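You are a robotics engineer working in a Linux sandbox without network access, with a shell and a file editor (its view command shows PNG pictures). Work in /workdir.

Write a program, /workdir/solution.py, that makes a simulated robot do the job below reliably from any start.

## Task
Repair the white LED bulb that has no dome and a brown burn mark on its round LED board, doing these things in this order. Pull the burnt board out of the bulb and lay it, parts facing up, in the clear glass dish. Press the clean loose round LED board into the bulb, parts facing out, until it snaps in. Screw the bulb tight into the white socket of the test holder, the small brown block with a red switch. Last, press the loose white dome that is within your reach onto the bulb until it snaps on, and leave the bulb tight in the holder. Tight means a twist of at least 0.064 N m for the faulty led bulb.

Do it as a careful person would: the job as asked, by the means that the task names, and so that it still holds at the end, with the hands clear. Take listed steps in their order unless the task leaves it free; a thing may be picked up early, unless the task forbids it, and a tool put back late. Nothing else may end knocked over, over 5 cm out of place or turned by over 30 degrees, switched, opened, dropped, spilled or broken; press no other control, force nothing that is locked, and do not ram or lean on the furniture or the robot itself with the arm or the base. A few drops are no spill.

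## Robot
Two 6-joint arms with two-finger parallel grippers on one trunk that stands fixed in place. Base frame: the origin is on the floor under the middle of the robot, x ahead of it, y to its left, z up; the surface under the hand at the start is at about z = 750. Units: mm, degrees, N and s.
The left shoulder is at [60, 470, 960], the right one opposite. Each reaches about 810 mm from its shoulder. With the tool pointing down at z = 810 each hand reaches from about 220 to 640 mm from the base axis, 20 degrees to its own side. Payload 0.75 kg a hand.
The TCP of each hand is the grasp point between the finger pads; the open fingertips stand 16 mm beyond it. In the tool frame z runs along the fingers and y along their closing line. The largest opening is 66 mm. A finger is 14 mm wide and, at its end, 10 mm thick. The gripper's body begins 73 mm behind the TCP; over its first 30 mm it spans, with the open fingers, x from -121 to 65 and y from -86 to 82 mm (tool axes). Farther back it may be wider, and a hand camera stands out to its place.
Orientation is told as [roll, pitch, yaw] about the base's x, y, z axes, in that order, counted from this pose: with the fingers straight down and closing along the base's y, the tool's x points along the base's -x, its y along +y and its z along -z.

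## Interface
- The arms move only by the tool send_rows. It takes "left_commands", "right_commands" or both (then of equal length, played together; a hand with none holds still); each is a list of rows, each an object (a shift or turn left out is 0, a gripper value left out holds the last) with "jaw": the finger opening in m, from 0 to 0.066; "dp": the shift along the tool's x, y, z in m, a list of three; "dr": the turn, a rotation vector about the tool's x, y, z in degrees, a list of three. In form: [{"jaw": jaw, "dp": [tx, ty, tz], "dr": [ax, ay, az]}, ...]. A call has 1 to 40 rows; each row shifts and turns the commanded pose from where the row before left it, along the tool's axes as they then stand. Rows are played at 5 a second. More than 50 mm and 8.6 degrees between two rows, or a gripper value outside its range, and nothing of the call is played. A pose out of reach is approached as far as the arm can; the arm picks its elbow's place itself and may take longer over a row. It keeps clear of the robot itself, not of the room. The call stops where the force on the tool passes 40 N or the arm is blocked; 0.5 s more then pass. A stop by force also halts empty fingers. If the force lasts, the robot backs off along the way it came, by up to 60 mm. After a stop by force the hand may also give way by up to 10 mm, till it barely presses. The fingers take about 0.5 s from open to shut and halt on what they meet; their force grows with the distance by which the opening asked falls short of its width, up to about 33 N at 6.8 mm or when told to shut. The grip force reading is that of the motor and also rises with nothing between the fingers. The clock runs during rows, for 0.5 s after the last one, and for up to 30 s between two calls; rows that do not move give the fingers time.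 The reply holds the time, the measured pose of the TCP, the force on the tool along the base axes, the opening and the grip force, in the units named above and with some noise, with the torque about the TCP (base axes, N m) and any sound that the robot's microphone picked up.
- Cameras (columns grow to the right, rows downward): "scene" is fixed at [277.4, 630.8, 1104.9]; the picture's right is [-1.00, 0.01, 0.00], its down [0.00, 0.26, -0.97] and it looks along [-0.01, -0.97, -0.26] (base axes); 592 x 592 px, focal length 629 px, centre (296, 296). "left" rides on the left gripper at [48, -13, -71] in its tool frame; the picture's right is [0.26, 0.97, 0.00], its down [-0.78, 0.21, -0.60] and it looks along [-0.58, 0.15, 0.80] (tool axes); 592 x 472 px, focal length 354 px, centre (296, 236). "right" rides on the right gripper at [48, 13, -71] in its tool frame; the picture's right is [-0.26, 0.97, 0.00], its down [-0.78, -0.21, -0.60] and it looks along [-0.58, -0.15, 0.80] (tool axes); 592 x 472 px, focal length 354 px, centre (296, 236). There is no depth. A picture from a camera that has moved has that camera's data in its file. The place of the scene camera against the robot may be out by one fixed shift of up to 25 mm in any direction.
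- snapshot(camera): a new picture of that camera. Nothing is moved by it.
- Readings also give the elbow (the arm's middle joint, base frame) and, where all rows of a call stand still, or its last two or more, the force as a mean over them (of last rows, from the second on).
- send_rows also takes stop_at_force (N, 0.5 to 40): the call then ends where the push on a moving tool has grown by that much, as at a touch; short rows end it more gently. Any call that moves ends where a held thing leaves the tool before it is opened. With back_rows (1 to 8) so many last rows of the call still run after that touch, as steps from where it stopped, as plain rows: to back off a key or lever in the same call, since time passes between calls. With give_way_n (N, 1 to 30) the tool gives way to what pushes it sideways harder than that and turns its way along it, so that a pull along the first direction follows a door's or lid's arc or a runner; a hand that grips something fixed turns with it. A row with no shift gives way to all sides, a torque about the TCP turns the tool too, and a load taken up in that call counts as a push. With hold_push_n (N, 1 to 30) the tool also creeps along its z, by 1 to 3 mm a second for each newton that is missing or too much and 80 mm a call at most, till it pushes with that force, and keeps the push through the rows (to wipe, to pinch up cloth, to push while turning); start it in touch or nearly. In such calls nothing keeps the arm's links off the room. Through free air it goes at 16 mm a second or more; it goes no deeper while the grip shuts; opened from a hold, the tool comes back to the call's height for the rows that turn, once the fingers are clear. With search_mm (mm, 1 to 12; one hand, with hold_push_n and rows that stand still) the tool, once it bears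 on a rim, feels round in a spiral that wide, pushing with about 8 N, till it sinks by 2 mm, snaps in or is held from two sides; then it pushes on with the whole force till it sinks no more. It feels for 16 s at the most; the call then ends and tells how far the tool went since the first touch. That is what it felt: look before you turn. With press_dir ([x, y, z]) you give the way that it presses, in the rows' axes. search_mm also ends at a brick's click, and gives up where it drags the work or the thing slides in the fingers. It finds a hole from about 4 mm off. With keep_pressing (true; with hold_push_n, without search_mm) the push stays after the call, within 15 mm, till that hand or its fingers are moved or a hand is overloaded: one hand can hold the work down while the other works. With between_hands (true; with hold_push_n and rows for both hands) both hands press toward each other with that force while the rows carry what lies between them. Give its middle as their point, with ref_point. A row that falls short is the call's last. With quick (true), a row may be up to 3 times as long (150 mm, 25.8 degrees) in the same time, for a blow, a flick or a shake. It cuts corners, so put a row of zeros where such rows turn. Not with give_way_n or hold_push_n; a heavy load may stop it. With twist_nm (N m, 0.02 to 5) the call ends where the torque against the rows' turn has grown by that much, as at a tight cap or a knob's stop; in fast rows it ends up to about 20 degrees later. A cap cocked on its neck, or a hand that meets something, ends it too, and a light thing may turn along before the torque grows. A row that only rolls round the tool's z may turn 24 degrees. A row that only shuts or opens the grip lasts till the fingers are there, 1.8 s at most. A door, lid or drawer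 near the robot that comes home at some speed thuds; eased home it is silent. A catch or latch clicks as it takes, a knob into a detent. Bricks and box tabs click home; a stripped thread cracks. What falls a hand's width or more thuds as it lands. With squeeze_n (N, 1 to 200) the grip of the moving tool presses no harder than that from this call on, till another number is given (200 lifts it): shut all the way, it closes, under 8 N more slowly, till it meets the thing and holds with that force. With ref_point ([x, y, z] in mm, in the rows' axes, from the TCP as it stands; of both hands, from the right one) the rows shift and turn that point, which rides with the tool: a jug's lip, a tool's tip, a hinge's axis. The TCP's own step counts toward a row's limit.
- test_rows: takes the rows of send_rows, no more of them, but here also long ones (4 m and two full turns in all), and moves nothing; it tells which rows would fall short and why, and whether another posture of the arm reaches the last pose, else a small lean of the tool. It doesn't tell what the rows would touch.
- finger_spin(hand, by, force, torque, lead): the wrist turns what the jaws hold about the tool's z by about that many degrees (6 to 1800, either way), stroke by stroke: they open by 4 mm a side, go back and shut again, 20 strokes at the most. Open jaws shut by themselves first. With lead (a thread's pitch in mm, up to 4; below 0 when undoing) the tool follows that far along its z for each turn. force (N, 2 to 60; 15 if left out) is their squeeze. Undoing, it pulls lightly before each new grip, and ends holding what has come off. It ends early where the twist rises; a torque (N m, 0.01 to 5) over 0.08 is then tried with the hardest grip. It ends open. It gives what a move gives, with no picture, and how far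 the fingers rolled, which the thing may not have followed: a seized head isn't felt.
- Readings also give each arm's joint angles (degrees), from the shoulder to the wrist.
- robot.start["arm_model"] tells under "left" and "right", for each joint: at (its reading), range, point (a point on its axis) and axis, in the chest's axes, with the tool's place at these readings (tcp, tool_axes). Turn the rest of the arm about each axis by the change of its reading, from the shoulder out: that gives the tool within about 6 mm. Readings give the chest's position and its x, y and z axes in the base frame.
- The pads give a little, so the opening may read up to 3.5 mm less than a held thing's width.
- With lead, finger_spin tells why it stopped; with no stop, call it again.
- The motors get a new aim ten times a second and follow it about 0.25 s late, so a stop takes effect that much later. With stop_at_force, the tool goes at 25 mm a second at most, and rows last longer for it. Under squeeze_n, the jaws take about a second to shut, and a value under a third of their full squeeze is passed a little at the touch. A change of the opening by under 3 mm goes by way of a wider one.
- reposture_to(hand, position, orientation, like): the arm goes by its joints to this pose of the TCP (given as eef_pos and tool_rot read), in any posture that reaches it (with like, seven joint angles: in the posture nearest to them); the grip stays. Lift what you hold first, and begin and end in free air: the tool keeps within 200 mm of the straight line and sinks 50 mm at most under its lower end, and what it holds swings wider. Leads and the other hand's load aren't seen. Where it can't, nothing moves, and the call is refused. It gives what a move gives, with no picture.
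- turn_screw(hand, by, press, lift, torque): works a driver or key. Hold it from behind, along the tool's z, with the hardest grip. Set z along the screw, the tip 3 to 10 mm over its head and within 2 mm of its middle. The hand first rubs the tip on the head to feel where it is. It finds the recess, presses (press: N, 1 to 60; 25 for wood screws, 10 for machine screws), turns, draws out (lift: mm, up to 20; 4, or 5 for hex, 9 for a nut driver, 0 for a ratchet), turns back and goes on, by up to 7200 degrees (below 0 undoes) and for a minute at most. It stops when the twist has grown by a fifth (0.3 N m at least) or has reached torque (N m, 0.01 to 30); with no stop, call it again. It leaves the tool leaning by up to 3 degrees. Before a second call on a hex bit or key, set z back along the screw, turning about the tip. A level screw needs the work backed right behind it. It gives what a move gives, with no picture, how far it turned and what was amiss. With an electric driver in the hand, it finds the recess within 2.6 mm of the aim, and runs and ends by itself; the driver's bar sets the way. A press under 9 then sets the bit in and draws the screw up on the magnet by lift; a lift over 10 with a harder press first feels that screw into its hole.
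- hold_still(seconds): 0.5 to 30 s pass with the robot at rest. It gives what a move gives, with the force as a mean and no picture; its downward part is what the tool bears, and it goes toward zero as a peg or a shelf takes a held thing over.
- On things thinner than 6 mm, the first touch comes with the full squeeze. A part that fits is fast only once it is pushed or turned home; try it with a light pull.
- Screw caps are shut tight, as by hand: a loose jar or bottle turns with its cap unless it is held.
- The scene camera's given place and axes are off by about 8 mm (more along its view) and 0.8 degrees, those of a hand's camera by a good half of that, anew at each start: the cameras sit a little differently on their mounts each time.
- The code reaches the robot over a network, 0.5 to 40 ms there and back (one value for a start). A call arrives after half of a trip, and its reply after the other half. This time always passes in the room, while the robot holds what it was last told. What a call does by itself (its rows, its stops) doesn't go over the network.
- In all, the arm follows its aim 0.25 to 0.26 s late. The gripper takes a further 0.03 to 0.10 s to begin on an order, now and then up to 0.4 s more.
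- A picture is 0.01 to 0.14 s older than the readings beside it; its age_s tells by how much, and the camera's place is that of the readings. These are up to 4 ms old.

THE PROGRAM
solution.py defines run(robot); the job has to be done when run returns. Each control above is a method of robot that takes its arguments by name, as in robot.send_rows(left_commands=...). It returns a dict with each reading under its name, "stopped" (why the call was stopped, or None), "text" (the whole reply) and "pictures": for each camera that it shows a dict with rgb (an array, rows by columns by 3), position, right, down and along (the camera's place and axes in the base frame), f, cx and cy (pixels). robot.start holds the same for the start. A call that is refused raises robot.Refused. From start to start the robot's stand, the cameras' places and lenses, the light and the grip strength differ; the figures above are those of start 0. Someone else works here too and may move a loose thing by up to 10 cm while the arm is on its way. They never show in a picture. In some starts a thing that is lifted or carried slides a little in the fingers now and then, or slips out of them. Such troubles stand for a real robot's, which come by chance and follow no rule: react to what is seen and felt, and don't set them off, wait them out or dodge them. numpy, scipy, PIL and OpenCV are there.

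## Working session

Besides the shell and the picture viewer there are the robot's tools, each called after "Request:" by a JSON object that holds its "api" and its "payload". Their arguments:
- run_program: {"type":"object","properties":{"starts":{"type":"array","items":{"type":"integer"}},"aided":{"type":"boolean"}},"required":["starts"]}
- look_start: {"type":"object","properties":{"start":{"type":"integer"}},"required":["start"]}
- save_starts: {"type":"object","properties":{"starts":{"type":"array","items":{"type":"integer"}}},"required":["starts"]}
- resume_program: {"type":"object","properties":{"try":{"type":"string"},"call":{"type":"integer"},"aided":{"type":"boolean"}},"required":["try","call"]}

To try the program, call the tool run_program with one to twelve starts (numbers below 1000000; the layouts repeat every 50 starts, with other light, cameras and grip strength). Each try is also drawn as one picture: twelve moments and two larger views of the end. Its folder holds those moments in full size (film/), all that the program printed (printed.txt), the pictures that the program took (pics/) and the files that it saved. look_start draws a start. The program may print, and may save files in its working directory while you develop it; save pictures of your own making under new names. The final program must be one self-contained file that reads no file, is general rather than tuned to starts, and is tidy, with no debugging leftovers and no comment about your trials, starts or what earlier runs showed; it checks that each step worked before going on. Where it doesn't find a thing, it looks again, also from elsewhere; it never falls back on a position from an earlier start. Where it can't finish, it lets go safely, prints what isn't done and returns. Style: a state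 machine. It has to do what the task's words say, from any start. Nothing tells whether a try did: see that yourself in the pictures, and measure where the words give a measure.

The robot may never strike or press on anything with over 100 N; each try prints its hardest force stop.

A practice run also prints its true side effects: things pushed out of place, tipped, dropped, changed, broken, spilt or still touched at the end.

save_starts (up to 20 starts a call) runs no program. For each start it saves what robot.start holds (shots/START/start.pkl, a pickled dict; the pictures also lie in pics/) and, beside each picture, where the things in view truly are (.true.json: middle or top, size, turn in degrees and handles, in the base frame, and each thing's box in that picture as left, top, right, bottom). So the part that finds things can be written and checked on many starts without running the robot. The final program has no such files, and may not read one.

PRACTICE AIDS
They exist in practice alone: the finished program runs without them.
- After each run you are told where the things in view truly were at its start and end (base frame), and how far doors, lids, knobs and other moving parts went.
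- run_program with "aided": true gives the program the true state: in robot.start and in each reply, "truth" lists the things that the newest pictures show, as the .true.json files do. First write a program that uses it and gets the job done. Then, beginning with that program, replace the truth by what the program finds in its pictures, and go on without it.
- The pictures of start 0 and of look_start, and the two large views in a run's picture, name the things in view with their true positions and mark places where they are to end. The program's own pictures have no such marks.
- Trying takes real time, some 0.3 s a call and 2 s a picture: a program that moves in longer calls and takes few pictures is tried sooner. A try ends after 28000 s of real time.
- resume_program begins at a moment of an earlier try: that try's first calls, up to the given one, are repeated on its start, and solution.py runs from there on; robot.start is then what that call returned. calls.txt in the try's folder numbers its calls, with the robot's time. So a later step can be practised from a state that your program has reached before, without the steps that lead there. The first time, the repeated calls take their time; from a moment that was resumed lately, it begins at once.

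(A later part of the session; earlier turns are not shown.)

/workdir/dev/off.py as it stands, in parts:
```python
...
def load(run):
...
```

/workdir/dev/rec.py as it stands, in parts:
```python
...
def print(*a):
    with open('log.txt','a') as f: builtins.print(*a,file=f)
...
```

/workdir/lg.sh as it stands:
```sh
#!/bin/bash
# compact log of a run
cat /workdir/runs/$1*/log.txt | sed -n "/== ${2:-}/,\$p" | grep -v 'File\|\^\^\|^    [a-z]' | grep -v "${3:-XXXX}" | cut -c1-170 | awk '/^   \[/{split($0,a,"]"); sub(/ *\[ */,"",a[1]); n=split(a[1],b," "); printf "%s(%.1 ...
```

```bash
cd /workdir && ./lg.sh 045_start1 HOLD_BULB 'choose\|descend'; for s in 2 3; do echo; grep -h 'bulb \|in socket\|stroke\|depth\|== RES' runs/045_start$s/log.txt | cut -c1-190; done
```

```text
== HOLD_BULB call 70 t=75.8
  bulb [418.8   4.6 822.8] [3.1 0.2] sup 0.69 free [-0.   0.2  0. ] [3.1 0.6] before [ 0. -0.] faubulb=[422.0, 0.0, 787.0] t3 y-90.0
== PULL_BOARD call 89 t=93.6
  load [-0.  -1.4  0.3] [-0.  -0.2  0. ] w 6.6 sup 0.71
== LAY_BOARD call 107 t=108.7
  load [-0.2  0.3  0.2] [ 0.2 -0.3 -0. ] w 6.8 sup 0.84
9.6(0.5) 6.9(0.9) 3.5(1.1) 2.6(0.8) 1.7(2.5) 1.2(1.2) 0.7(1.7) 0.7(2.1) 0.8(2.4) 
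== PICK_CLEAN call 133 t=133.9
  bulb [419.2   3.4 822.7] [ 3.5 -0.2] sup 0.78 free [-0.1  0.2 -0.1] [ 3.3 -0.3] before [3.1 0.3] faubulb=[422.0, -1.0, 787.0] t4 y-90.0
  load [-0.4  1.2  0. ] [ 0.   0.1 -0. ] w 7.3 sup 1.0
== PRESS_BOARD call 151 t=149.5
  load [ 0.   0.2 -0.1] [-0.  0.  0.] w 7.3 sup 0.87
11.2(0.6) 8.1(1.5) 7.(1.1) 4.8(1.5) 4.6(1.3) 4.5(0.9) 4.2(0.3) 4.1(0.2) 4.3(0.8) 4.1(0.8) 3.3(0.5) 3.2(0.4) 1.7(0.4) 1.6(0.4) 1.6(0.4) 1.1(0.3) 
  bulb [418.9   3.2 822.6] [ 3.  -0.8] sup 0.83 free [ 0.   0.1 -0.1] [ 3.3 -0.9] before [ 3.2 -0.3] faubulb=[422.0, -1.0, 787.0] t4 y-90.0
== SET_BULB call 180 t=176.1
10.(0.3) 5.6(1.2) 3.7(0.9) 3.2(0.9) 0.1(1.1) -1.2(0.5) -1.8(0.8) -2.9(0.9) -5.1(0.9) -6.9(0.7) -8.6(0.1) -11.2(0.6) -14.8(0.9) -17.8(0.3) -18.9(0.8) -18.8(1.0) -18.9(2.3) 
  depth 18.457083925679626 faubulb=[599.0, 198.0, 819.0] t5 y-65.0
== SCREW_BULB call 204 t=201.5
  in socket [ 0.5 -0.6 -0.9] [ 0.  -0.1] faubulb=[597.0, 200.0, 818.0] t0 y-65.0
stroke: the bulb turned 119 degrees, twist 0.00 N m
stroke: the bulb turned 124 degrees, twist 0.00 N m
stroke: the bulb turned 132 degrees, twist 0.00 N m
stroke: the bulb turned 125 degrees, twist 0.00 N m
stroke: the bulb turned 53 degrees, twist 0.23 N m
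stroke: the bulb turned -3 degrees, twist 0.23 N m
== PICK_DOME call 286 t=294.6
  load [-0.   0.3 -0.3] [ 0. -0. -0.] w 55.8 sup 0.97
== PRESS_DOME call 305 t=311.8
  load [ 1.   0.1 -4. ] [-0.1  0.9 -0.3] w 55.1 sup 0.85
  load [-0.  -0.  -0.3] [ 0. -0. -0.] w 55.1 sup 0.87
14.2(0.9) 13.9(1.1) 12.5(0.6) 11.8(1.1) 7.1(0.6) 6.(1.2) 5.3(0.8) 0.3(1.7) 0.5(1.3) -0.1(0.2) 
sounds ['pop', 'snap', 'snap']

  bulb [321.3  -1.3 823.8] [ 0.6 -0.5] sup 0.85 free [-0.  0. -0.] [ 0.6 -0.5] before [-0.  0.] faubulb=[319.0, 0.0, 787.0] t1 y-90.0
  bulb [321.9  -1.9 824.1] [ 0.4 -0.6] sup 0.90 free [-0.   0.1 -0.1] [ 0.3 -0.7] before [ 0.6 -0.5] faubulb=[320.0, 0.0, 787.0] t1 y-90.0
  bulb [321.8  -1.7 823.9] [ 0.7 -1.1] sup 0.87 free [ 0.  -0.   0.1] [ 1.1 -1.2] before [ 0.4 -0.7] faubulb=[319.0, 0.0, 787.0] t1 y-89.0
  depth 19.199101975156395 faubulb=[497.0, 200.0, 818.0] t0 y-9.0
  in socket [-0.1 -0.3  0.5] [-0.2 -0.1] faubulb=[497.0, 200.0, 818.0] t0 y-9.0
stroke: the bulb turned 127 degrees, twist 0.00 N m
stroke: the bulb turned 128 degrees, twist 0.00 N m
stroke: the bulb turned 128 degrees, twist 0.00 N m
stroke: the bulb turned 128 degrees, twist 0.00 N m
stroke: the bulb turned 43 degrees, twist 0.20 N m
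stroke: the bulb turned -1 degrees, twist 0.19 N m

  bulb [423.7  39.2 822.4] [-1.7 -1.1] sup 0.82 free [-0.  -0.1  0.1] [-1.8 -1.1] before [-0. -0.] faubulb=[420.0, 49.0, 788.0] t2 y-91.0
  bulb [423.9  37.7 823.3] [-1.7 -1.5] sup 0.77 free [-0. -0.  0.] [-1.6 -1.4] before [-1.7 -1. ] faubulb=[420.0, 48.0, 788.0] t2 y-91.0
  bulb [422.9  37.2 822.8] [-1.8 -2.3] sup 0.90 free [-0.  -0.1  0.2] [-2.  -2.3] before [-1.8 -1.7] faubulb=[419.0, 48.0, 788.0] t3 y-91.0
  depth 20.61805774595325 faubulb=[597.0, 250.0, 818.0] t0 y-71.0
  in socket [ 0.3 -0.4 -0.2] [ 0.1 -0.2] faubulb=[597.0, 250.0, 818.0] t0 y-71.0
stroke: the bulb turned 126 degrees, twist 0.00 N m
stroke: the bulb turned 125 degrees, twist 0.00 N m
stroke: the bulb turned 120 degrees, twist 0.00 N m
stroke: the bulb turned 121 degrees, twist 0.00 N m
stroke: the bulb turned 46 degrees, twist 0.16 N m
stroke: the bulb turned 2 degrees, twist 0.19 N m
```

View /workdir/runs/045_start1/film.png

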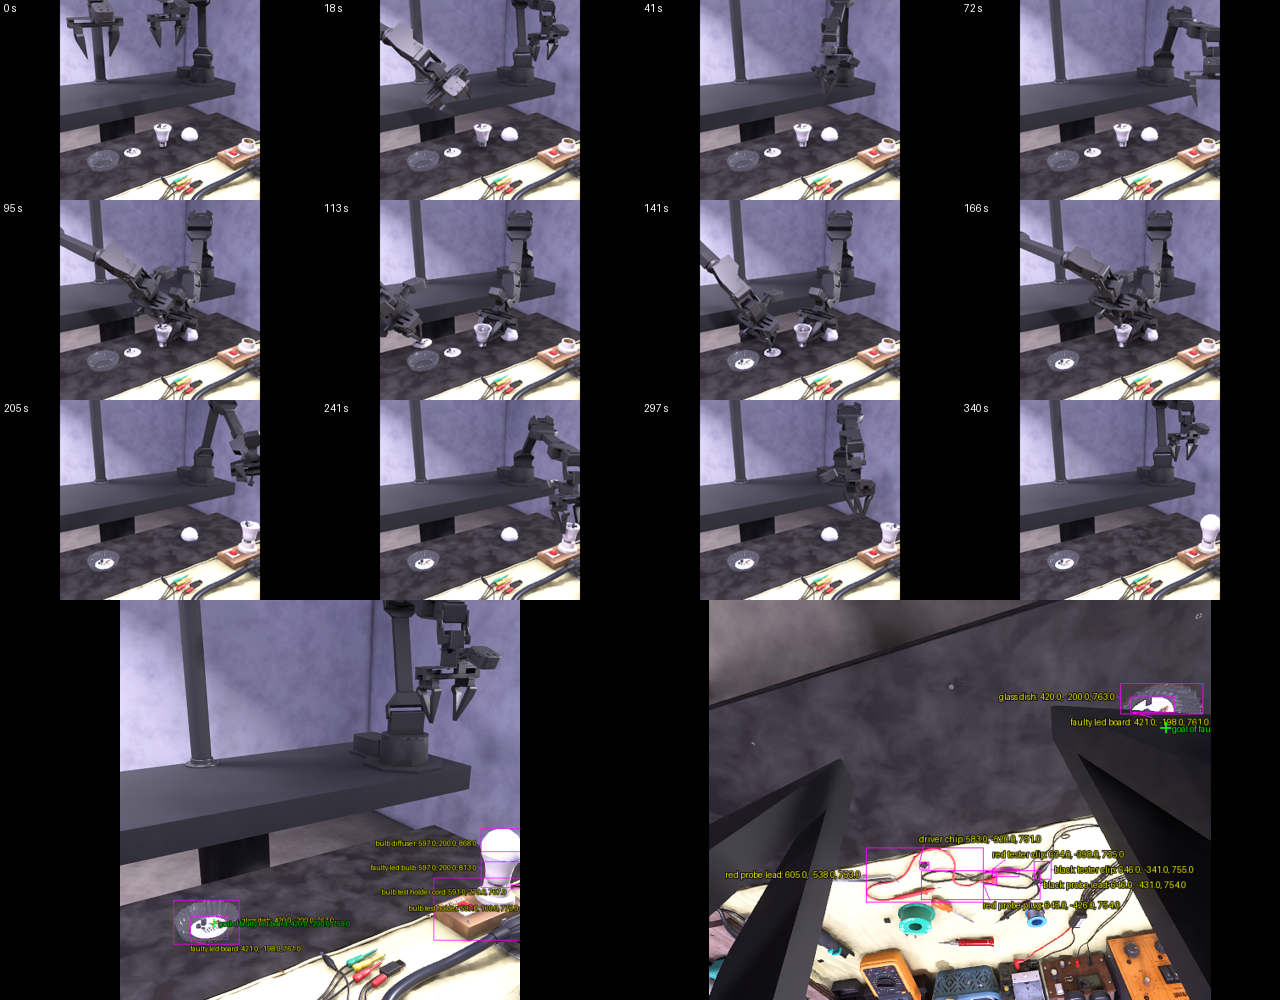

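Request:
{"api": "run_program", "payload": {"starts": [40,41,42,43,44,45,46,47,48,49], "aided": true}}

```text
start 40: the program ran to its end; ended at 184 s after 176 calls; force stops 0; side effects: bulb is still touched; new board is still touched; picture: runs/046_start40/film.png
truly, at the start (base frame, mm): faulty led bulb middle [370.0, 0.0, 786.0], turned -90.0 degrees; faulty led board middle [370.0, 0.0, 827.0], turned -90.0 degrees; glass dish middle [370.0, -200.0, 763.0], turned -90.0 degrees; bulb test holder middle [547.0, 170.0, 775.0], turned -90.0 degrees; bulb diffuser middle [360.0, 120.0, 768.0], turned -90.0 degrees; new led board middle [350.0, -100.0, 757.0], turned -90.0 degrees; bulb test switch middle [546.0, 136.0, 778.0], turned to -12.0 degrees (shut -12.0, open 12.0); bulb test holder cord middle [541.0, 279.0, 767.0]; hot air wand middle [624.0, 210.0, 780.0], turned 90.0 degrees; black crocodile clip middle [523.0, -89.0, 754.0], turned 176.0 degrees; green hook clip middle [539.0, -45.0, 753.0], turned 99.0 degrees; yellow hook clip middle [551.0, -43.0, 753.0], turned 96.0 degrees; bulb test holder plug middle [565.0, 352.0, 781.0], turned 0.0 degrees; usb lead socket middle [577.0, -26.0, 754.0], turned 95.0 degrees; red hook clip middle [565.0, -54.0, 753.0], turned 103.0 degrees; red lead plug middle [587.0, -55.0, 754.0], turned 104.0 degrees
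truly, at the end (base frame, mm): faulty led bulb middle [371.0, 1.0, 787.0], turned -90.0 degrees; faulty led board middle [371.0, -198.0, 761.0], turned -90.0 degrees; glass dish middle [370.0, -200.0, 763.0], turned -90.0 degrees; bulb test holder middle [547.0, 170.0, 775.0], turned -90.0 degrees; new led board middle [370.0, 0.0, 858.0], turned -49.0 degrees; bulb diffuser middle [360.0, 120.0, 768.0], turned -90.0 degrees; green hook clip middle [539.0, -45.0, 753.0], turned 99.0 degrees; black crocodile clip middle [523.0, -89.0, 754.0], turned 176.0 degrees; yellow hook clip middle [551.0, -43.0, 753.0], turned 96.0 degrees; usb lead socket middle [577.0, -26.0, 754.0], turned 95.0 degrees; red hook clip middle [565.0, -54.0, 753.0], turned 103.0 degrees; bulb test switch middle [546.0, 136.0, 778.0], turned to -12.0 degrees (shut -12.0, open 12.0); red lead plug middle [587.0, -55.0, 754.0], turned 104.0 degrees; hot air wand middle [624.0, 210.0, 780.0], turned 90.0 degrees; hot air hose middle [686.0, -41.0, 765.0]; bulb test holder cord middle [541.0, 279.0, 767.0]
truly, parts that move: bulb test switch turns from -12 (shut) to 12 (open) degrees: -12 at the start, -12 to -12 on the way, -12 at the end
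TROUBLE PRESS_BOARD the clean board did not snap in call 176
sounds ['pop']

start 41: the program ran to its end; ended at 208 s after 199 calls; force stops 0; side effects: none; picture: runs/046_start41/film.png
truly, at the start (base frame, mm): faulty led bulb middle [370.0, 50.0, 786.0], turned -90.0 degrees; faulty led board middle [370.0, 50.0, 827.0], turned -90.0 degrees; glass dish middle [370.0, -150.0, 763.0], turned -90.0 degrees; bulb test holder middle [547.0, 220.0, 775.0], turned -90.0 degrees; new led board middle [350.0, -50.0, 757.0], turned -90.0 degrees; bulb diffuser middle [360.0, 170.0, 768.0], turned -90.0 degrees; black crocodile clip middle [523.0, -39.0, 754.0], turned 176.0 degrees; green hook clip middle [539.0, 5.0, 753.0], turned 99.0 degrees; yellow hook clip middle [551.0, 7.0, 753.0], turned 96.0 degrees; red hook clip middle [565.0, -4.0, 753.0], turned 103.0 degrees; bulb test switch middle [546.0, 186.0, 778.0], turned to -12.0 degrees (shut -12.0, open 12.0); usb lead socket middle [577.0, 24.0, 754.0], turned 95.0 degrees; red lead plug middle [587.0, -5.0, 754.0], turned 104.0 degrees; bulb test holder cord middle [541.0, 329.0, 767.0]; bulb test holder plug middle [565.0, 402.0, 781.0], turned 0.0 degrees; green hook clip lead middle [621.0, -150.0, 752.0]
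truly, at the end (base frame, mm): faulty led bulb middle [547.0, 250.0, 818.0], turned -9.0 degrees; faulty led board middle [373.0, -147.0, 761.0], turned -89.0 degrees; glass dish middle [370.0, -150.0, 763.0], turned -90.0 degrees; bulb test holder middle [547.0, 220.0, 775.0], turned -90.0 degrees; new led board middle [547.0, 250.0, 858.0], turned -9.0 degrees; bulb test holder cord middle [541.0, 329.0, 767.0]; bulb test switch middle [546.0, 186.0, 778.0], turned to -12.0 degrees (shut -12.0, open 12.0); hot air wand middle [624.0, 260.0, 780.0], turned 90.0 degrees; bulb diffuser middle [360.0, 170.0, 768.0], turned -90.0 degrees; usb lead socket middle [577.0, 24.0, 754.0], turned 95.0 degrees; yellow hook clip middle [551.0, 7.0, 753.0], turned 96.0 degrees; green hook clip middle [539.0, 5.0, 753.0], turned 99.0 degrees; red lead plug middle [587.0, -5.0, 754.0], turned 104.0 degrees; red hook clip middle [565.0, -4.0, 753.0], turned 103.0 degrees; black crocodile clip middle [523.0, -39.0, 754.0], turned 176.0 degrees; hot air hose middle [686.0, 9.0, 765.0]
truly, parts that move: bulb test switch turns from -12 (shut) to 12 (open) degrees: -12 at the start, -12 to -12 on the way, -12 at the end; tweezer leaf turns from 0 (shut) to 4 (open) degrees: -0 at the start, -0 to -0 on the way, -0 at the end
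TROUBLE SCREW_BULB the left hand has no free way to its goal call 199
sounds ['pop', 'snap']

start 42: the program ran to its end; ended at 336 s after 325 calls; force stops 0; side effects: none; picture: runs/046_start42/film.png
truly, at the start (base frame, mm): faulty led bulb middle [370.0, 0.0, 786.0], turned -90.0 degrees; faulty led board middle [370.0, 0.0, 827.0], turned -90.0 degrees; glass dish middle [370.0, -200.0, 763.0], turned -90.0 degrees; bulb test holder middle [547.0, 169.0, 775.0], turned -90.0 degrees; new led board middle [350.0, -100.0, 757.0], turned -90.0 degrees; bulb diffuser middle [360.0, 120.0, 768.0], turned -90.0 degrees; black crocodile clip middle [523.0, -89.0, 754.0], turned 176.0 degrees; green hook clip middle [539.0, -45.0, 753.0], turned 99.0 degrees; yellow hook clip middle [551.0, -43.0, 753.0], turned 96.0 degrees; red hook clip middle [565.0, -54.0, 753.0], turned 103.0 degrees; red lead plug middle [587.0, -55.0, 754.0], turned 104.0 degrees; usb lead socket middle [577.0, -26.0, 754.0], turned 95.0 degrees; bulb test switch middle [546.0, 136.0, 778.0], turned to -12.0 degrees (shut -12.0, open 12.0); green hook clip lead middle [621.0, -200.0, 752.0]; yellow hook clip lead middle [625.0, -197.0, 752.0]; red hook clip lead middle [634.0, -200.0, 752.0]
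truly, at the end (base frame, mm): faulty led bulb middle [547.0, 200.0, 813.0], turned 114.0 degrees; faulty led board middle [373.0, -198.0, 761.0], turned -86.0 degrees; glass dish middle [370.0, -200.0, 763.0], turned -90.0 degrees; bulb test holder middle [547.0, 169.0, 775.0], turned -90.0 degrees; bulb diffuser middle [547.0, 200.0, 868.0], turned -87.0 degrees; bulb test holder cord middle [541.0, 279.0, 767.0]; driver chip middle [533.0, -520.0, 751.0], turned -50.0 degrees; red tester clip middle [584.0, -398.0, 755.0], turned -98.0 degrees; red probe lead middle [555.0, -538.0, 753.0]; black tester clip middle [596.0, -341.0, 755.0], turned -56.0 degrees; red probe plug middle [595.0, -426.0, 754.0], turned -98.0 degrees; black probe lead middle [596.0, -431.0, 754.0]; bulb test switch middle [546.0, 136.0, 778.0], turned to -12.0 degrees (shut -12.0, open 12.0); black probe plug middle [624.0, -353.0, 754.0], turned -56.0 degrees; tweezers middle [529.0, -628.0, 755.0], turned 76.0 degrees; tweezer leaf middle [531.0, -641.0, 754.0], turned to -0.0 degrees (shut 0.0, open 4.0)
truly, parts that move: bulb test switch turns from -12 (shut) to 12 (open) degrees: -12 at the start, -12 to -12 on the way, -12 at the end; tweezer leaf turns from 0 (shut) to 4 (open) degrees: -0 at the start, -0 to -0 on the way, -0 at the end
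sounds ['pop', 'snap', 'snap']

start 43: the program ran to its end; ended at 186 s after 176 calls; force stops 0; side effects: bulb is still touched; new board is still touched; picture: runs/046_start43/film.png
truly, at the start (base frame, mm): faulty led bulb middle [370.0, 0.0, 786.0], turned -90.0 degrees; faulty led board middle [370.0, 0.0, 827.0], turned -90.0 degrees; glass dish middle [370.0, -200.0, 763.0], turned -90.0 degrees; bulb test holder middle [547.0, 169.0, 775.0], turned -90.0 degrees; new led board middle [350.0, -100.0, 757.0], turned -90.0 degrees; black crocodile clip middle [523.0, -89.0, 754.0], turned 176.0 degrees; bulb diffuser middle [360.0, 120.0, 768.0], turned -90.0 degrees; green hook clip middle [539.0, -45.0, 753.0], turned 99.0 degrees; yellow hook clip middle [551.0, -43.0, 753.0], turned 96.0 degrees; red hook clip middle [565.0, -54.0, 753.0], turned 103.0 degrees; red lead plug middle [587.0, -55.0, 754.0], turned 104.0 degrees; usb lead socket middle [577.0, -26.0, 754.0], turned 95.0 degrees; green hook clip lead middle [621.0, -200.0, 752.0]; yellow hook clip lead middle [625.0, -197.0, 752.0]; red hook clip lead middle [634.0, -200.0, 752.0]; black crocodile clip lead middle [641.0, -183.0, 753.0]
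truly, at the end (base frame, mm): faulty led bulb middle [371.0, 0.0, 787.0], turned -90.0 degrees; faulty led board middle [372.0, -198.0, 761.0], turned -90.0 degrees; glass dish middle [370.0, -200.0, 763.0], turned -90.0 degrees; bulb test holder middle [547.0, 169.0, 775.0], turned -90.0 degrees; new led board middle [371.0, -1.0, 857.0], turned -57.0 degrees; bulb diffuser middle [360.0, 120.0, 768.0], turned -90.0 degrees; green hook clip middle [539.0, -45.0, 753.0], turned 99.0 degrees; black crocodile clip middle [523.0, -89.0, 754.0], turned 176.0 degrees; yellow hook clip middle [551.0, -43.0, 753.0], turned 96.0 degrees; usb lead socket middle [577.0, -26.0, 754.0], turned 95.0 degrees; red hook clip middle [565.0, -54.0, 753.0], turned 103.0 degrees; bulb test switch middle [546.0, 136.0, 778.0], turned to -12.0 degrees (shut -12.0, open 12.0); red lead plug middle [587.0, -55.0, 754.0], turned 104.0 degrees; hot air wand middle [624.0, 210.0, 780.0], turned 90.0 degrees; bulb test holder cord middle [541.0, 279.0, 767.0]; hot air hose middle [686.0, -41.0, 765.0]
truly, parts that move: bulb test switch turns from -12 (shut) to 12 (open) degrees: -12 at the start, -12 to -12 on the way, -12 at the end
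TROUBLE PRESS_BOARD the clean board did not snap in call 176
sounds ['pop']

start 44: the program ran to its end; ended at 205 s after 195 calls; force stops 0; side effects: none; picture: runs/046_start44/film.png
truly, at the start (base frame, mm): faulty led bulb middle [370.0, 0.0, 786.0], turned -90.0 degrees; faulty led board middle [370.0, 0.0, 827.0], turned -90.0 degrees; glass dish middle [370.0, -200.0, 763.0], turned -90.0 degrees; bulb test holder middle [547.0, 169.0, 775.0], turned -90.0 degrees; new led board middle [350.0, -100.0, 757.0], turned -90.0 degrees; bulb diffuser middle [360.0, 120.0, 768.0], turned -90.0 degrees; black crocodile clip middle [523.0, -89.0, 754.0], turned 176.0 degrees; green hook clip middle [539.0, -45.0, 753.0], turned 99.0 degrees; yellow hook clip middle [551.0, -43.0, 753.0], turned 96.0 degrees; red hook clip middle [565.0, -54.0, 753.0], turned 103.0 degrees; red lead plug middle [587.0, -55.0, 754.0], turned 104.0 degrees; usb lead socket middle [577.0, -26.0, 754.0], turned 95.0 degrees; bulb test switch middle [546.0, 136.0, 778.0], turned to -12.0 degrees (shut -12.0, open 12.0); green hook clip lead middle [621.0, -200.0, 752.0]; yellow hook clip lead middle [625.0, -197.0, 752.0]; red hook clip lead middle [634.0, -200.0, 752.0]
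truly, at the end (base frame, mm): faulty led bulb middle [547.0, 200.0, 818.0], turned -74.0 degrees; faulty led board middle [372.0, -198.0, 761.0], turned -89.0 degrees; glass dish middle [370.0, -200.0, 763.0], turned -90.0 degrees; bulb test holder middle [547.0, 169.0, 775.0], turned -90.0 degrees; new led board middle [547.0, 200.0, 858.0], turned -34.0 degrees; bulb test holder cord middle [541.0, 279.0, 767.0]; bulb test switch middle [546.0, 136.0, 778.0], turned to -12.0 degrees (shut -12.0, open 12.0); hot air wand middle [624.0, 210.0, 780.0], turned 90.0 degrees; usb lead socket middle [577.0, -26.0, 754.0], turned 95.0 degrees; yellow hook clip middle [551.0, -43.0, 753.0], turned 96.0 degrees; green hook clip middle [539.0, -45.0, 753.0], turned 99.0 degrees; red lead plug middle [587.0, -55.0, 754.0], turned 104.0 degrees; red hook clip middle [565.0, -54.0, 753.0], turned 103.0 degrees; hot air hose middle [686.0, -41.0, 765.0]; driver chip middle [533.0, -520.0, 751.0], turned -50.0 degrees; red tester clip middle [584.0, -398.0, 755.0], turned -98.0 degrees
truly, parts that move: bulb test switch turns from -12 (shut) to 12 (open) degrees: -12 at the start, -12 to -12 on the way, -12 at the end; tweezer leaf turns from 0 (shut) to 4 (open) degrees: -0 at the start, -0 to -0 on the way, -0 at the end
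TROUBLE SCREW_BULB the left hand has no free way to its goal call 195
sounds ['pop', 'snap']

start 45: the program ran to its end; ended at 221 s after 209 calls; force stops 0; side effects: none; picture: runs/046_start45/film.png
truly, at the start (base frame, mm): faulty led bulb middle [370.0, 0.0, 786.0], turned -90.0 degrees; faulty led board middle [370.0, 0.0, 827.0], turned -90.0 degrees; glass dish middle [370.0, -200.0, 763.0], turned -90.0 degrees; bulb test holder middle [547.0, 170.0, 775.0], turned -90.0 degrees; bulb diffuser middle [360.0, 120.0, 768.0], turned -90.0 degrees; bulb test switch middle [546.0, 136.0, 778.0], turned to -12.0 degrees (shut -12.0, open 12.0); new led board middle [350.0, -100.0, 757.0], turned -90.0 degrees; bulb test holder cord middle [541.0, 279.0, 767.0]; hot air wand middle [624.0, 210.0, 780.0], turned 90.0 degrees; bulb test holder plug middle [565.0, 352.0, 781.0], turned 0.0 degrees; black crocodile clip middle [523.0, -89.0, 754.0], turned 176.0 degrees; green hook clip middle [539.0, -45.0, 753.0], turned 99.0 degrees; usb lead socket middle [577.0, -26.0, 754.0], turned 95.0 degrees; yellow hook clip middle [551.0, -43.0, 753.0], turned 96.0 degrees; red hook clip middle [565.0, -54.0, 753.0], turned 103.0 degrees; green hook clip lead middle [621.0, -200.0, 752.0]
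truly, at the end (base frame, mm): faulty led bulb middle [547.0, 200.0, 818.0], turned -70.0 degrees; faulty led board middle [372.0, -199.0, 761.0], turned -90.0 degrees; glass dish middle [370.0, -200.0, 763.0], turned -90.0 degrees; bulb test holder middle [547.0, 170.0, 775.0], turned -90.0 degrees; new led board middle [547.0, 200.0, 858.0], turned -29.0 degrees; bulb test holder cord middle [541.0, 279.0, 767.0]; bulb test switch middle [546.0, 136.0, 778.0], turned to -12.0 degrees (shut -12.0, open 12.0); hot air wand middle [624.0, 210.0, 780.0], turned 90.0 degrees; bulb diffuser middle [360.0, 120.0, 768.0], turned -90.0 degrees; usb lead socket middle [577.0, -26.0, 754.0], turned 95.0 degrees; yellow hook clip middle [551.0, -43.0, 753.0], turned 96.0 degrees; green hook clip middle [539.0, -45.0, 753.0], turned 99.0 degrees; red lead plug middle [587.0, -55.0, 754.0], turned 104.0 degrees; red hook clip middle [565.0, -54.0, 753.0], turned 103.0 degrees; black crocodile clip middle [523.0, -89.0, 754.0], turned 176.0 degrees; hot air hose middle [686.0, -41.0, 765.0]
truly, parts that move: bulb test switch turns from -12 (shut) to 12 (open) degrees: -12 at the start, -12 to -12 on the way, -12 at the end
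TROUBLE SCREW_BULB the left hand has no free way to its goal call 209
sounds ['pop', 'snap']

start 46: the program ran to its end; ended at 334 s after 316 calls; force stops 0; side effects: none; picture: runs/046_start46/film.png
truly, at the start (base frame, mm): faulty led bulb middle [370.0, 0.0, 786.0], turned -90.0 degrees; faulty led board middle [370.0, 0.0, 827.0], turned -90.0 degrees; glass dish middle [370.0, -200.0, 763.0], turned -90.0 degrees; bulb test holder middle [547.0, 169.0, 775.0], turned -90.0 degrees; bulb diffuser middle [360.0, 120.0, 768.0], turned -90.0 degrees; new led board middle [350.0, -100.0, 757.0], turned -90.0 degrees; bulb test switch middle [546.0, 136.0, 778.0], turned to -12.0 degrees (shut -12.0, open 12.0); bulb test holder cord middle [541.0, 279.0, 767.0]; bulb test holder plug middle [565.0, 352.0, 781.0], turned 0.0 degrees; hot air wand middle [624.0, 210.0, 780.0], turned 90.0 degrees; black crocodile clip middle [523.0, -89.0, 754.0], turned 176.0 degrees; green hook clip middle [539.0, -45.0, 753.0], turned 99.0 degrees; yellow hook clip middle [551.0, -43.0, 753.0], turned 96.0 degrees; red hook clip middle [565.0, -54.0, 753.0], turned 103.0 degrees; red lead plug middle [587.0, -55.0, 754.0], turned 104.0 degrees; usb lead socket middle [577.0, -26.0, 754.0], turned 95.0 degrees
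truly, at the end (base frame, mm): faulty led bulb middle [547.0, 200.0, 812.0], turned 93.0 degrees; faulty led board middle [373.0, -199.0, 761.0], turned -85.0 degrees; glass dish middle [370.0, -200.0, 763.0], turned -90.0 degrees; bulb test holder middle [547.0, 169.0, 775.0], turned -90.0 degrees; bulb diffuser middle [547.0, 200.0, 868.0], turned -90.0 degrees; bulb test holder cord middle [541.0, 279.0, 767.0]; driver chip middle [533.0, -520.0, 751.0], turned -50.0 degrees; red tester clip middle [584.0, -398.0, 755.0], turned -98.0 degrees; black tester clip middle [596.0, -341.0, 755.0], turned -56.0 degrees; red probe lead middle [555.0, -538.0, 753.0]; red probe plug middle [595.0, -426.0, 754.0], turned -98.0 degrees; black probe lead middle [596.0, -431.0, 754.0]; black probe plug middle [624.0, -353.0, 754.0], turned -56.0 degrees; bulb test switch middle [546.0, 136.0, 778.0], turned to -12.0 degrees (shut -12.0, open 12.0); tweezers middle [529.0, -628.0, 755.0], turned 76.0 degrees; red test probe middle [594.0, -554.0, 755.0], turned 97.0 degrees
truly, parts that move: bulb test switch turns from -12 (shut) to 12 (open) degrees: -12 at the start, -12 to -12 on the way, -12 at the end; tweezer leaf turns from 0 (shut) to 4 (open) degrees: -0 at the start, -0 to -0 on the way, -0 at the end
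sounds ['pop', 'snap', 'snap']

start 47: the program ran to its end; ended at 336 s after 322 calls; force stops 0; side effects: none; picture: runs/046_start47/film.png
truly, at the start (base frame, mm): faulty led bulb middle [370.0, 0.0, 786.0], turned -90.0 degrees; faulty led board middle [370.0, 0.0, 827.0], turned -90.0 degrees; glass dish middle [370.0, -200.0, 763.0], turned -90.0 degrees; bulb test holder middle [547.0, 169.0, 775.0], turned -90.0 degrees; bulb diffuser middle [360.0, 120.0, 768.0], turned -90.0 degrees; new led board middle [350.0, -100.0, 757.0], turned -90.0 degrees; bulb test switch middle [546.0, 136.0, 778.0], turned to -12.0 degrees (shut -12.0, open 12.0); bulb test holder cord middle [541.0, 279.0, 767.0]; hot air wand middle [624.0, 210.0, 780.0], turned 90.0 degrees; bulb test holder plug middle [565.0, 352.0, 781.0], turned 0.0 degrees; black crocodile clip middle [523.0, -89.0, 754.0], turned 176.0 degrees; green hook clip middle [539.0, -45.0, 753.0], turned 99.0 degrees; yellow hook clip middle [551.0, -43.0, 753.0], turned 96.0 degrees; usb lead socket middle [577.0, -26.0, 754.0], turned 95.0 degrees; red hook clip middle [565.0, -54.0, 753.0], turned 103.0 degrees; red lead plug middle [587.0, -55.0, 754.0], turned 104.0 degrees
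truly, at the end (base frame, mm): faulty led bulb middle [547.0, 200.0, 813.0], turned 112.0 degrees; faulty led board middle [371.0, -198.0, 761.0], turned -88.0 degrees; glass dish middle [370.0, -200.0, 763.0], turned -90.0 degrees; bulb test holder middle [547.0, 169.0, 775.0], turned -90.0 degrees; bulb diffuser middle [547.0, 200.0, 868.0], turned -70.0 degrees; bulb test holder plug middle [565.0, 352.0, 781.0], turned 0.0 degrees; bulb test holder cord middle [541.0, 279.0, 767.0]; driver chip middle [533.0, -520.0, 751.0], turned -50.0 degrees; red tester clip middle [584.0, -398.0, 755.0], turned -98.0 degrees; red probe lead middle [555.0, -538.0, 753.0]; black tester clip middle [596.0, -341.0, 755.0], turned -56.0 degrees; red probe plug middle [595.0, -426.0, 754.0], turned -98.0 degrees; black probe lead middle [596.0, -431.0, 754.0]; bulb test switch middle [546.0, 136.0, 778.0], turned to -12.0 degrees (shut -12.0, open 12.0); black probe plug middle [624.0, -353.0, 754.0], turned -56.0 degrees; tweezers middle [529.0, -628.0, 755.0], turned 76.0 degrees
truly, parts that move: bulb test switch turns from -12 (shut) to 12 (open) degrees: -12 at the start, -12 to -12 on the way, -12 at the end; white cupboard door turns from 0 (shut) to 100 (open) degrees: 0 at the start, 0 to 0 on the way, 0 at the end
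sounds ['pop', 'snap', 'snap']

start 48: the program ran to its end; ended at 341 s after 323 calls; force stops 0; side effects: none; picture: runs/046_start48/film.png
truly, at the start (base frame, mm): faulty led bulb middle [370.0, 0.0, 786.0], turned -90.0 degrees; faulty led board middle [370.0, 0.0, 827.0], turned -90.0 degrees; glass dish middle [370.0, -200.0, 763.0], turned -90.0 degrees; bulb test holder middle [547.0, 169.0, 775.0], turned -90.0 degrees; new led board middle [350.0, -100.0, 757.0], turned -90.0 degrees; black crocodile clip middle [523.0, -89.0, 754.0], turned 176.0 degrees; bulb diffuser middle [360.0, 120.0, 768.0], turned -90.0 degrees; green hook clip middle [539.0, -45.0, 753.0], turned 99.0 degrees; yellow hook clip middle [551.0, -43.0, 753.0], turned 96.0 degrees; red hook clip middle [565.0, -54.0, 753.0], turned 103.0 degrees; usb lead socket middle [577.0, -26.0, 754.0], turned 95.0 degrees; red lead plug middle [587.0, -55.0, 754.0], turned 104.0 degrees; green hook clip lead middle [621.0, -200.0, 752.0]; yellow hook clip lead middle [625.0, -197.0, 752.0]; red hook clip lead middle [634.0, -200.0, 752.0]; black crocodile clip lead middle [641.0, -183.0, 753.0]
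truly, at the end (base frame, mm): faulty led bulb middle [547.0, 200.0, 813.0], turned 114.0 degrees; faulty led board middle [372.0, -198.0, 761.0], turned -89.0 degrees; glass dish middle [370.0, -200.0, 763.0], turned -90.0 degrees; bulb test holder middle [547.0, 169.0, 775.0], turned -90.0 degrees; bulb diffuser middle [547.0, 200.0, 868.0], turned -90.0 degrees; bulb test holder plug middle [565.0, 352.0, 781.0], turned 0.0 degrees; bulb test holder cord middle [541.0, 279.0, 767.0]; driver chip middle [533.0, -520.0, 751.0], turned -50.0 degrees; red tester clip middle [584.0, -398.0, 755.0], turned -98.0 degrees; red probe lead middle [555.0, -538.0, 753.0]; black tester clip middle [596.0, -341.0, 755.0], turned -56.0 degrees; red probe plug middle [595.0, -426.0, 754.0], turned -98.0 degrees; black probe lead middle [596.0, -431.0, 754.0]; bulb test switch middle [546.0, 136.0, 778.0], turned to -12.0 degrees (shut -12.0, open 12.0); black probe plug middle [624.0, -353.0, 754.0], turned -56.0 degrees; tweezers middle [529.0, -628.0, 755.0], turned 76.0 degrees
truly, parts that move: bulb test switch turns from -12 (shut) to 12 (open) degrees: -12 at the start, -12 to -12 on the way, -12 at the end; white cupboard door turns from 0 (shut) to 100 (open) degrees: 0 at the start, 0 to 0 on the way, 0 at the end
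sounds ['pop', 'snap', 'snap']

start 49: the program ran to its end; ended at 210 s after 198 calls; force stops 0; side effects: none; picture: runs/046_start49/film.png
truly, at the start (base frame, mm): faulty led bulb middle [370.0, 0.0, 786.0], turned -90.0 degrees; faulty led board middle [370.0, 0.0, 827.0], turned -90.0 degrees; glass dish middle [370.0, -200.0, 763.0], turned -90.0 degrees; bulb test holder middle [547.0, 170.0, 775.0], turned -90.0 degrees; bulb diffuser middle [360.0, 120.0, 768.0], turned -90.0 degrees; bulb test switch middle [546.0, 136.0, 778.0], turned to -12.0 degrees (shut -12.0, open 12.0); bulb test holder cord middle [541.0, 279.0, 767.0]; new led board middle [350.0, -100.0, 757.0], turned -90.0 degrees; bulb test holder plug middle [565.0, 352.0, 781.0], turned 0.0 degrees; hot air wand middle [624.0, 210.0, 780.0], turned 90.0 degrees; black crocodile clip middle [523.0, -89.0, 754.0], turned 176.0 degrees; green hook clip middle [539.0, -45.0, 753.0], turned 99.0 degrees; yellow hook clip middle [551.0, -43.0, 753.0], turned 96.0 degrees; red hook clip middle [565.0, -54.0, 753.0], turned 103.0 degrees; usb lead socket middle [577.0, -26.0, 754.0], turned 95.0 degrees; red lead plug middle [587.0, -55.0, 754.0], turned 104.0 degrees
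truly, at the end (base frame, mm): faulty led bulb middle [547.0, 200.0, 818.0], turned -65.0 degrees; faulty led board middle [370.0, -199.0, 761.0], turned -88.0 degrees; glass dish middle [370.0, -200.0, 763.0], turned -90.0 degrees; bulb test holder middle [547.0, 170.0, 775.0], turned -90.0 degrees; new led board middle [547.0, 200.0, 858.0], turned -25.0 degrees; bulb test holder cord middle [541.0, 279.0, 767.0]; bulb test switch middle [546.0, 136.0, 778.0], turned to -12.0 degrees (shut -12.0, open 12.0); hot air wand middle [624.0, 210.0, 780.0], turned 90.0 degrees; bulb diffuser middle [360.0, 120.0, 768.0], turned -90.0 degrees; usb lead socket middle [577.0, -26.0, 754.0], turned 95.0 degrees; yellow hook clip middle [551.0, -43.0, 753.0], turned 96.0 degrees; green hook clip middle [539.0, -45.0, 753.0], turned 99.0 degrees; red lead plug middle [587.0, -55.0, 754.0], turned 104.0 degrees; red hook clip middle [565.0, -54.0, 753.0], turned 103.0 degrees; black crocodile clip middle [523.0, -89.0, 754.0], turned 176.0 degrees; hot air hose middle [686.0, -41.0, 765.0]
truly, parts that move: bulb test switch turns from -12 (shut) to 12 (open) degrees: -12 at the start, -12 to -12 on the way, -12 at the end
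TROUBLE SCREW_BULB the left hand has no free way to its goal call 198
sounds ['pop', 'snap']
```

```bash
cd /workdir && python3 - <<'E'
import json,glob
L={(320,-50):0,(420,0):1,(320,0):2,(420,50):3,(370,50):4,(370,0):5}
out=[]
for s in range(40):
    c=None
    for f in glob.glob(f'shots/{s}/pics/*.true.json'):
        d=json.load(open(f)); d=d if isinstance(d,list) else d.get('things',d)
        for t in d:
            if t['name']=='faulty led bulb': c=t.get('centre') or t.get('middle')
    out.append(f"{s}:{L.get((int(c[0]),int(c[1]))) if c else '?'}")
print(' '.join(out))
E
for s in 40 43; do ./lg.sh 046_start$s PICK_CLEAN; done; for s in 41 44; do ./lg.sh 046_start$s SET_BULB; done;  grep -h -A3 '== FIND' runs/046_start4[1245]/log.txt | grep choose
```

```text
0:0 1:1 2:2 3:3 4:4 5:5 6:0 7:1 8:2 9:3 10:4 11:5 12:0 13:1 14:2 15:3 16:4 17:5 18:0 19:1 20:2 21:3 22:4 23:5 24:0 25:1 26:2 27:3 28:4 29:5 30:1 31:2 32:3 33:4 34:5 35:2 36:3 37:4 38:5 39:4
== PICK_CLEAN call 127 t=141.7
  bulb [370.3   0.2 824.1] [-0.6 -0.6] sup 0.87 free [ 0. -0.  0.] [-0.6 -0.6] before [-0.6 -0.3] faubulb=[371.0, 0.0, 787.0] t1 y-90.0
  choose right [ 355.1 -136.   809.6] side -72 lean 26>-72 gap 29 term 9 pose 1 q [ 38.  39.  95.  37.  43. -97.]
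  descend right 1 [-1.1  0.1 -0.8] elbow 93 bias [25. -2.  1.  4. 12. 31.]
  descend right 5 [-0.6  0.4 -0.4] elbow 94 bias [ 7. -0. 51. 12. -6.  9.]
  load [0.4 0.2 0.2] [ 0.1 -0.  -0. ] w 6.7 sup 1.0
== PRESS_BOARD call 145 t=157.0
  choose right [366.5 -12.2 842.5] side -32 lean 26>-34 gap 15 term 2 pose 0 q [  47.   61.   45.   26.   79. -107.]
  descend right 3 [-0.3 -0.1 -0.2] elbow 45 bias [ 15.  35. -42.  20.  31.  61.]
  load [-0.   0.2  0. ] [ 0.1 -0.1  0. ] w 6.7 sup 0.87
10.2(0.2) 9.8(0.9) 6.4(1.3) 6.(1.2) 5.7(0.8) 4.9(0.4) 3.6(0.4) 3.1(0.2) 1.7(0.2) 1.6(0.4) 1.5(0.4) 1.3(0.7) 0.9(0.9) 0.9(1.0) 0.8(0.9) 0.9(0.8) 1.1(0.7) 1.(0.7) 0.6(0.8) -0.6(1.2) -0.9(1.0) -1.3(0.9) 
TROUBLE PRESS_BOARD the clean board did not snap in call 176

sounds ['pop']
== PICK_CLEAN call 128 t=144.0
  bulb [368.    3.9 825.9] [ 2.1 -0.3] sup 0.82 free [ 0.  -0.3  0.2] [ 2.3 -0.1] before [1.5 0.6] faubulb=[371.0, -1.0, 788.0] t2 y-90.0
  choose right [ 352.  -123.9  810.7] side -72 lean 26>-72 gap 30 term 9 pose 1 q [ 39.  40.  94.  37.  43. -95.]
  descend right 2 [-1.3 -0.3  0.6] elbow 93 bias [  7.  -7.  33.  62.  -3. -15.]
  descend right 4 [ 0.4  0.6 -1.1] elbow 94 bias [  4.  -0.  23. -13. -17.  32.]
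  load [-0.9  0.8 -0.4] [ 0.   0.1 -0. ] w 7.0 sup 1.0
== PRESS_BOARD call 146 t=159.5
  choose right [363.9  -8.2 846.3] side -42 lean 28>-39 gap 17 term 2 pose 0 q [ 47.  60.  48.  28.  76. -99.]
  descend right 0 [-0.6  0.3 -2.3] elbow 47 bias [  4.  28. -37.  31.  39.  -3.]
  load [0.1 0.2 0.1] [-0.1 -0.   0. ] w 7.0 sup 0.98
12.5(0.6) 12.5(0.6) 9.2(1.2) 8.8(0.4) 8.1(0.4) 5.7(1.2) 5.5(1.3) 5.4(1.2) 5.4(1.2) 5.4(0.7) 4.8(0.6) 4.3(1.0) 4.2(0.8) 3.8(0.9) 1.9(0.3) 1.1(0.6) 0.5(0.7) 0.3(0.4) 0.2(0.4) 0.2(0.7) 0.1(0.4) -0.(0.5) -0.1(0.7) -0.1(0.6) 
TROUBLE PRESS_BOARD the clean board did not snap in call 176

sounds ['pop']
== SET_BULB call 171 t=180.9
  choose left [541.9 259.5 818.9] side 133 lean 68>134 gap 25 term 5 pose 0 q [-12.  49. 105.  44. -48. -19.]
  descend left 1 [-0.6  0.1 -0. ] elbow 106 bias [  1.  -9. -19. -11. -16. -18.]
8.(0.7) 5.5(0.4) 3.3(0.7) 2.6(1.0) 1.4(1.0) -1.3(1.0) -3.2(0.5) -3.4(2.0) -3.9(2.2) -4.6(0.9) -3.3(0.2) -3.1(1.4) -5.6(0.6) -4.9(0.5) -8.(0.6) -9.3(0.5) -12.4(0.2) -14.5(1.1) -18.2(0.4) -18.8(0.2) -19.(0.5) 
  depth 18.971602963595842 faubulb=[547.0, 250.0, 818.0] t0 y-9.0
== SCREW_BULB call 199 t=208.4
TROUBLE SCREW_BULB the left hand has no free way to its goal call 199

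sounds ['pop', 'snap']
== SET_BULB call 169 t=178.9
  choose left [542.7 205.7 817.8] side 124 lean 67>124 gap 22 term 5 pose 0 q [-16.  51.  97.  56. -45. -28.]
  descend left 2 [ 0.2 -0.1 -1.1] elbow 98 bias [  7.  29. -12. -36. -32.   8.]
9.1(0.1) 4.9(0.6) 3.(0.3) 0.3(0.2) -0.3(0.4) -1.2(1.6) -2.3(1.1) -2.7(0.4) -4.6(1.1) -5.7(0.6) -8.1(0.6) -10.4(0.5) -12.3(0.8) -15.3(0.5) -19.8(0.9) -20.4(1.1) -20.4(1.1) -20.1(1.4) 
  depth 19.748585790692687 faubulb=[549.0, 198.0, 819.0] t5 y-75.0
== SCREW_BULB call 195 t=205.1
TROUBLE SCREW_BULB the left hand has no free way to its goal call 195

sounds ['pop', 'snap']
  choose left [547.  253.8 853.6] side 90 lean 0>-180 gap 10 term 4 pose 0 q [-24.  54.  54.   0.  73.  66.]
  choose right [384.8  21.5 880.8] side -72 lean 26>-72 gap 64 term 7 pose 1 q [ 49.  54.  51.  25.  63. -68.]
  choose left [545.  201.2 853.5] side 120 lean 0>-180 gap 10 term 4 pose 1 q [-29.  59.  44.   0.  77.  31.]
  choose right [377.  -42.2 881.4] side -72 lean 26>-72 gap 64 term 7 pose 1 q [ 45.  44.  70.  28.  57. -76.]
  choose left [546.4 199.1 852.4] side 120 lean 0>-180 gap 10 term 4 pose 1 q [-29.  60.  43.   0.  78.  31.]
  choose right [382.9 -31.5 876.1] side -72 lean 26>-72 gap 64 term 7 pose 1 q [ 45.  46.  66.  27.  58. -75.]
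  choose left [541.1 197.2 852.9] side 120 lean 0>-180 gap 10 term 4 pose 1 q [-30.  59.  44.   0.  77.  30.]
  choose right [374.9 -28.6 877.4] side -72 lean 26>-72 gap 64 term 7 pose 1 q [ 46.  46.  67.  27.  57. -75.]
```

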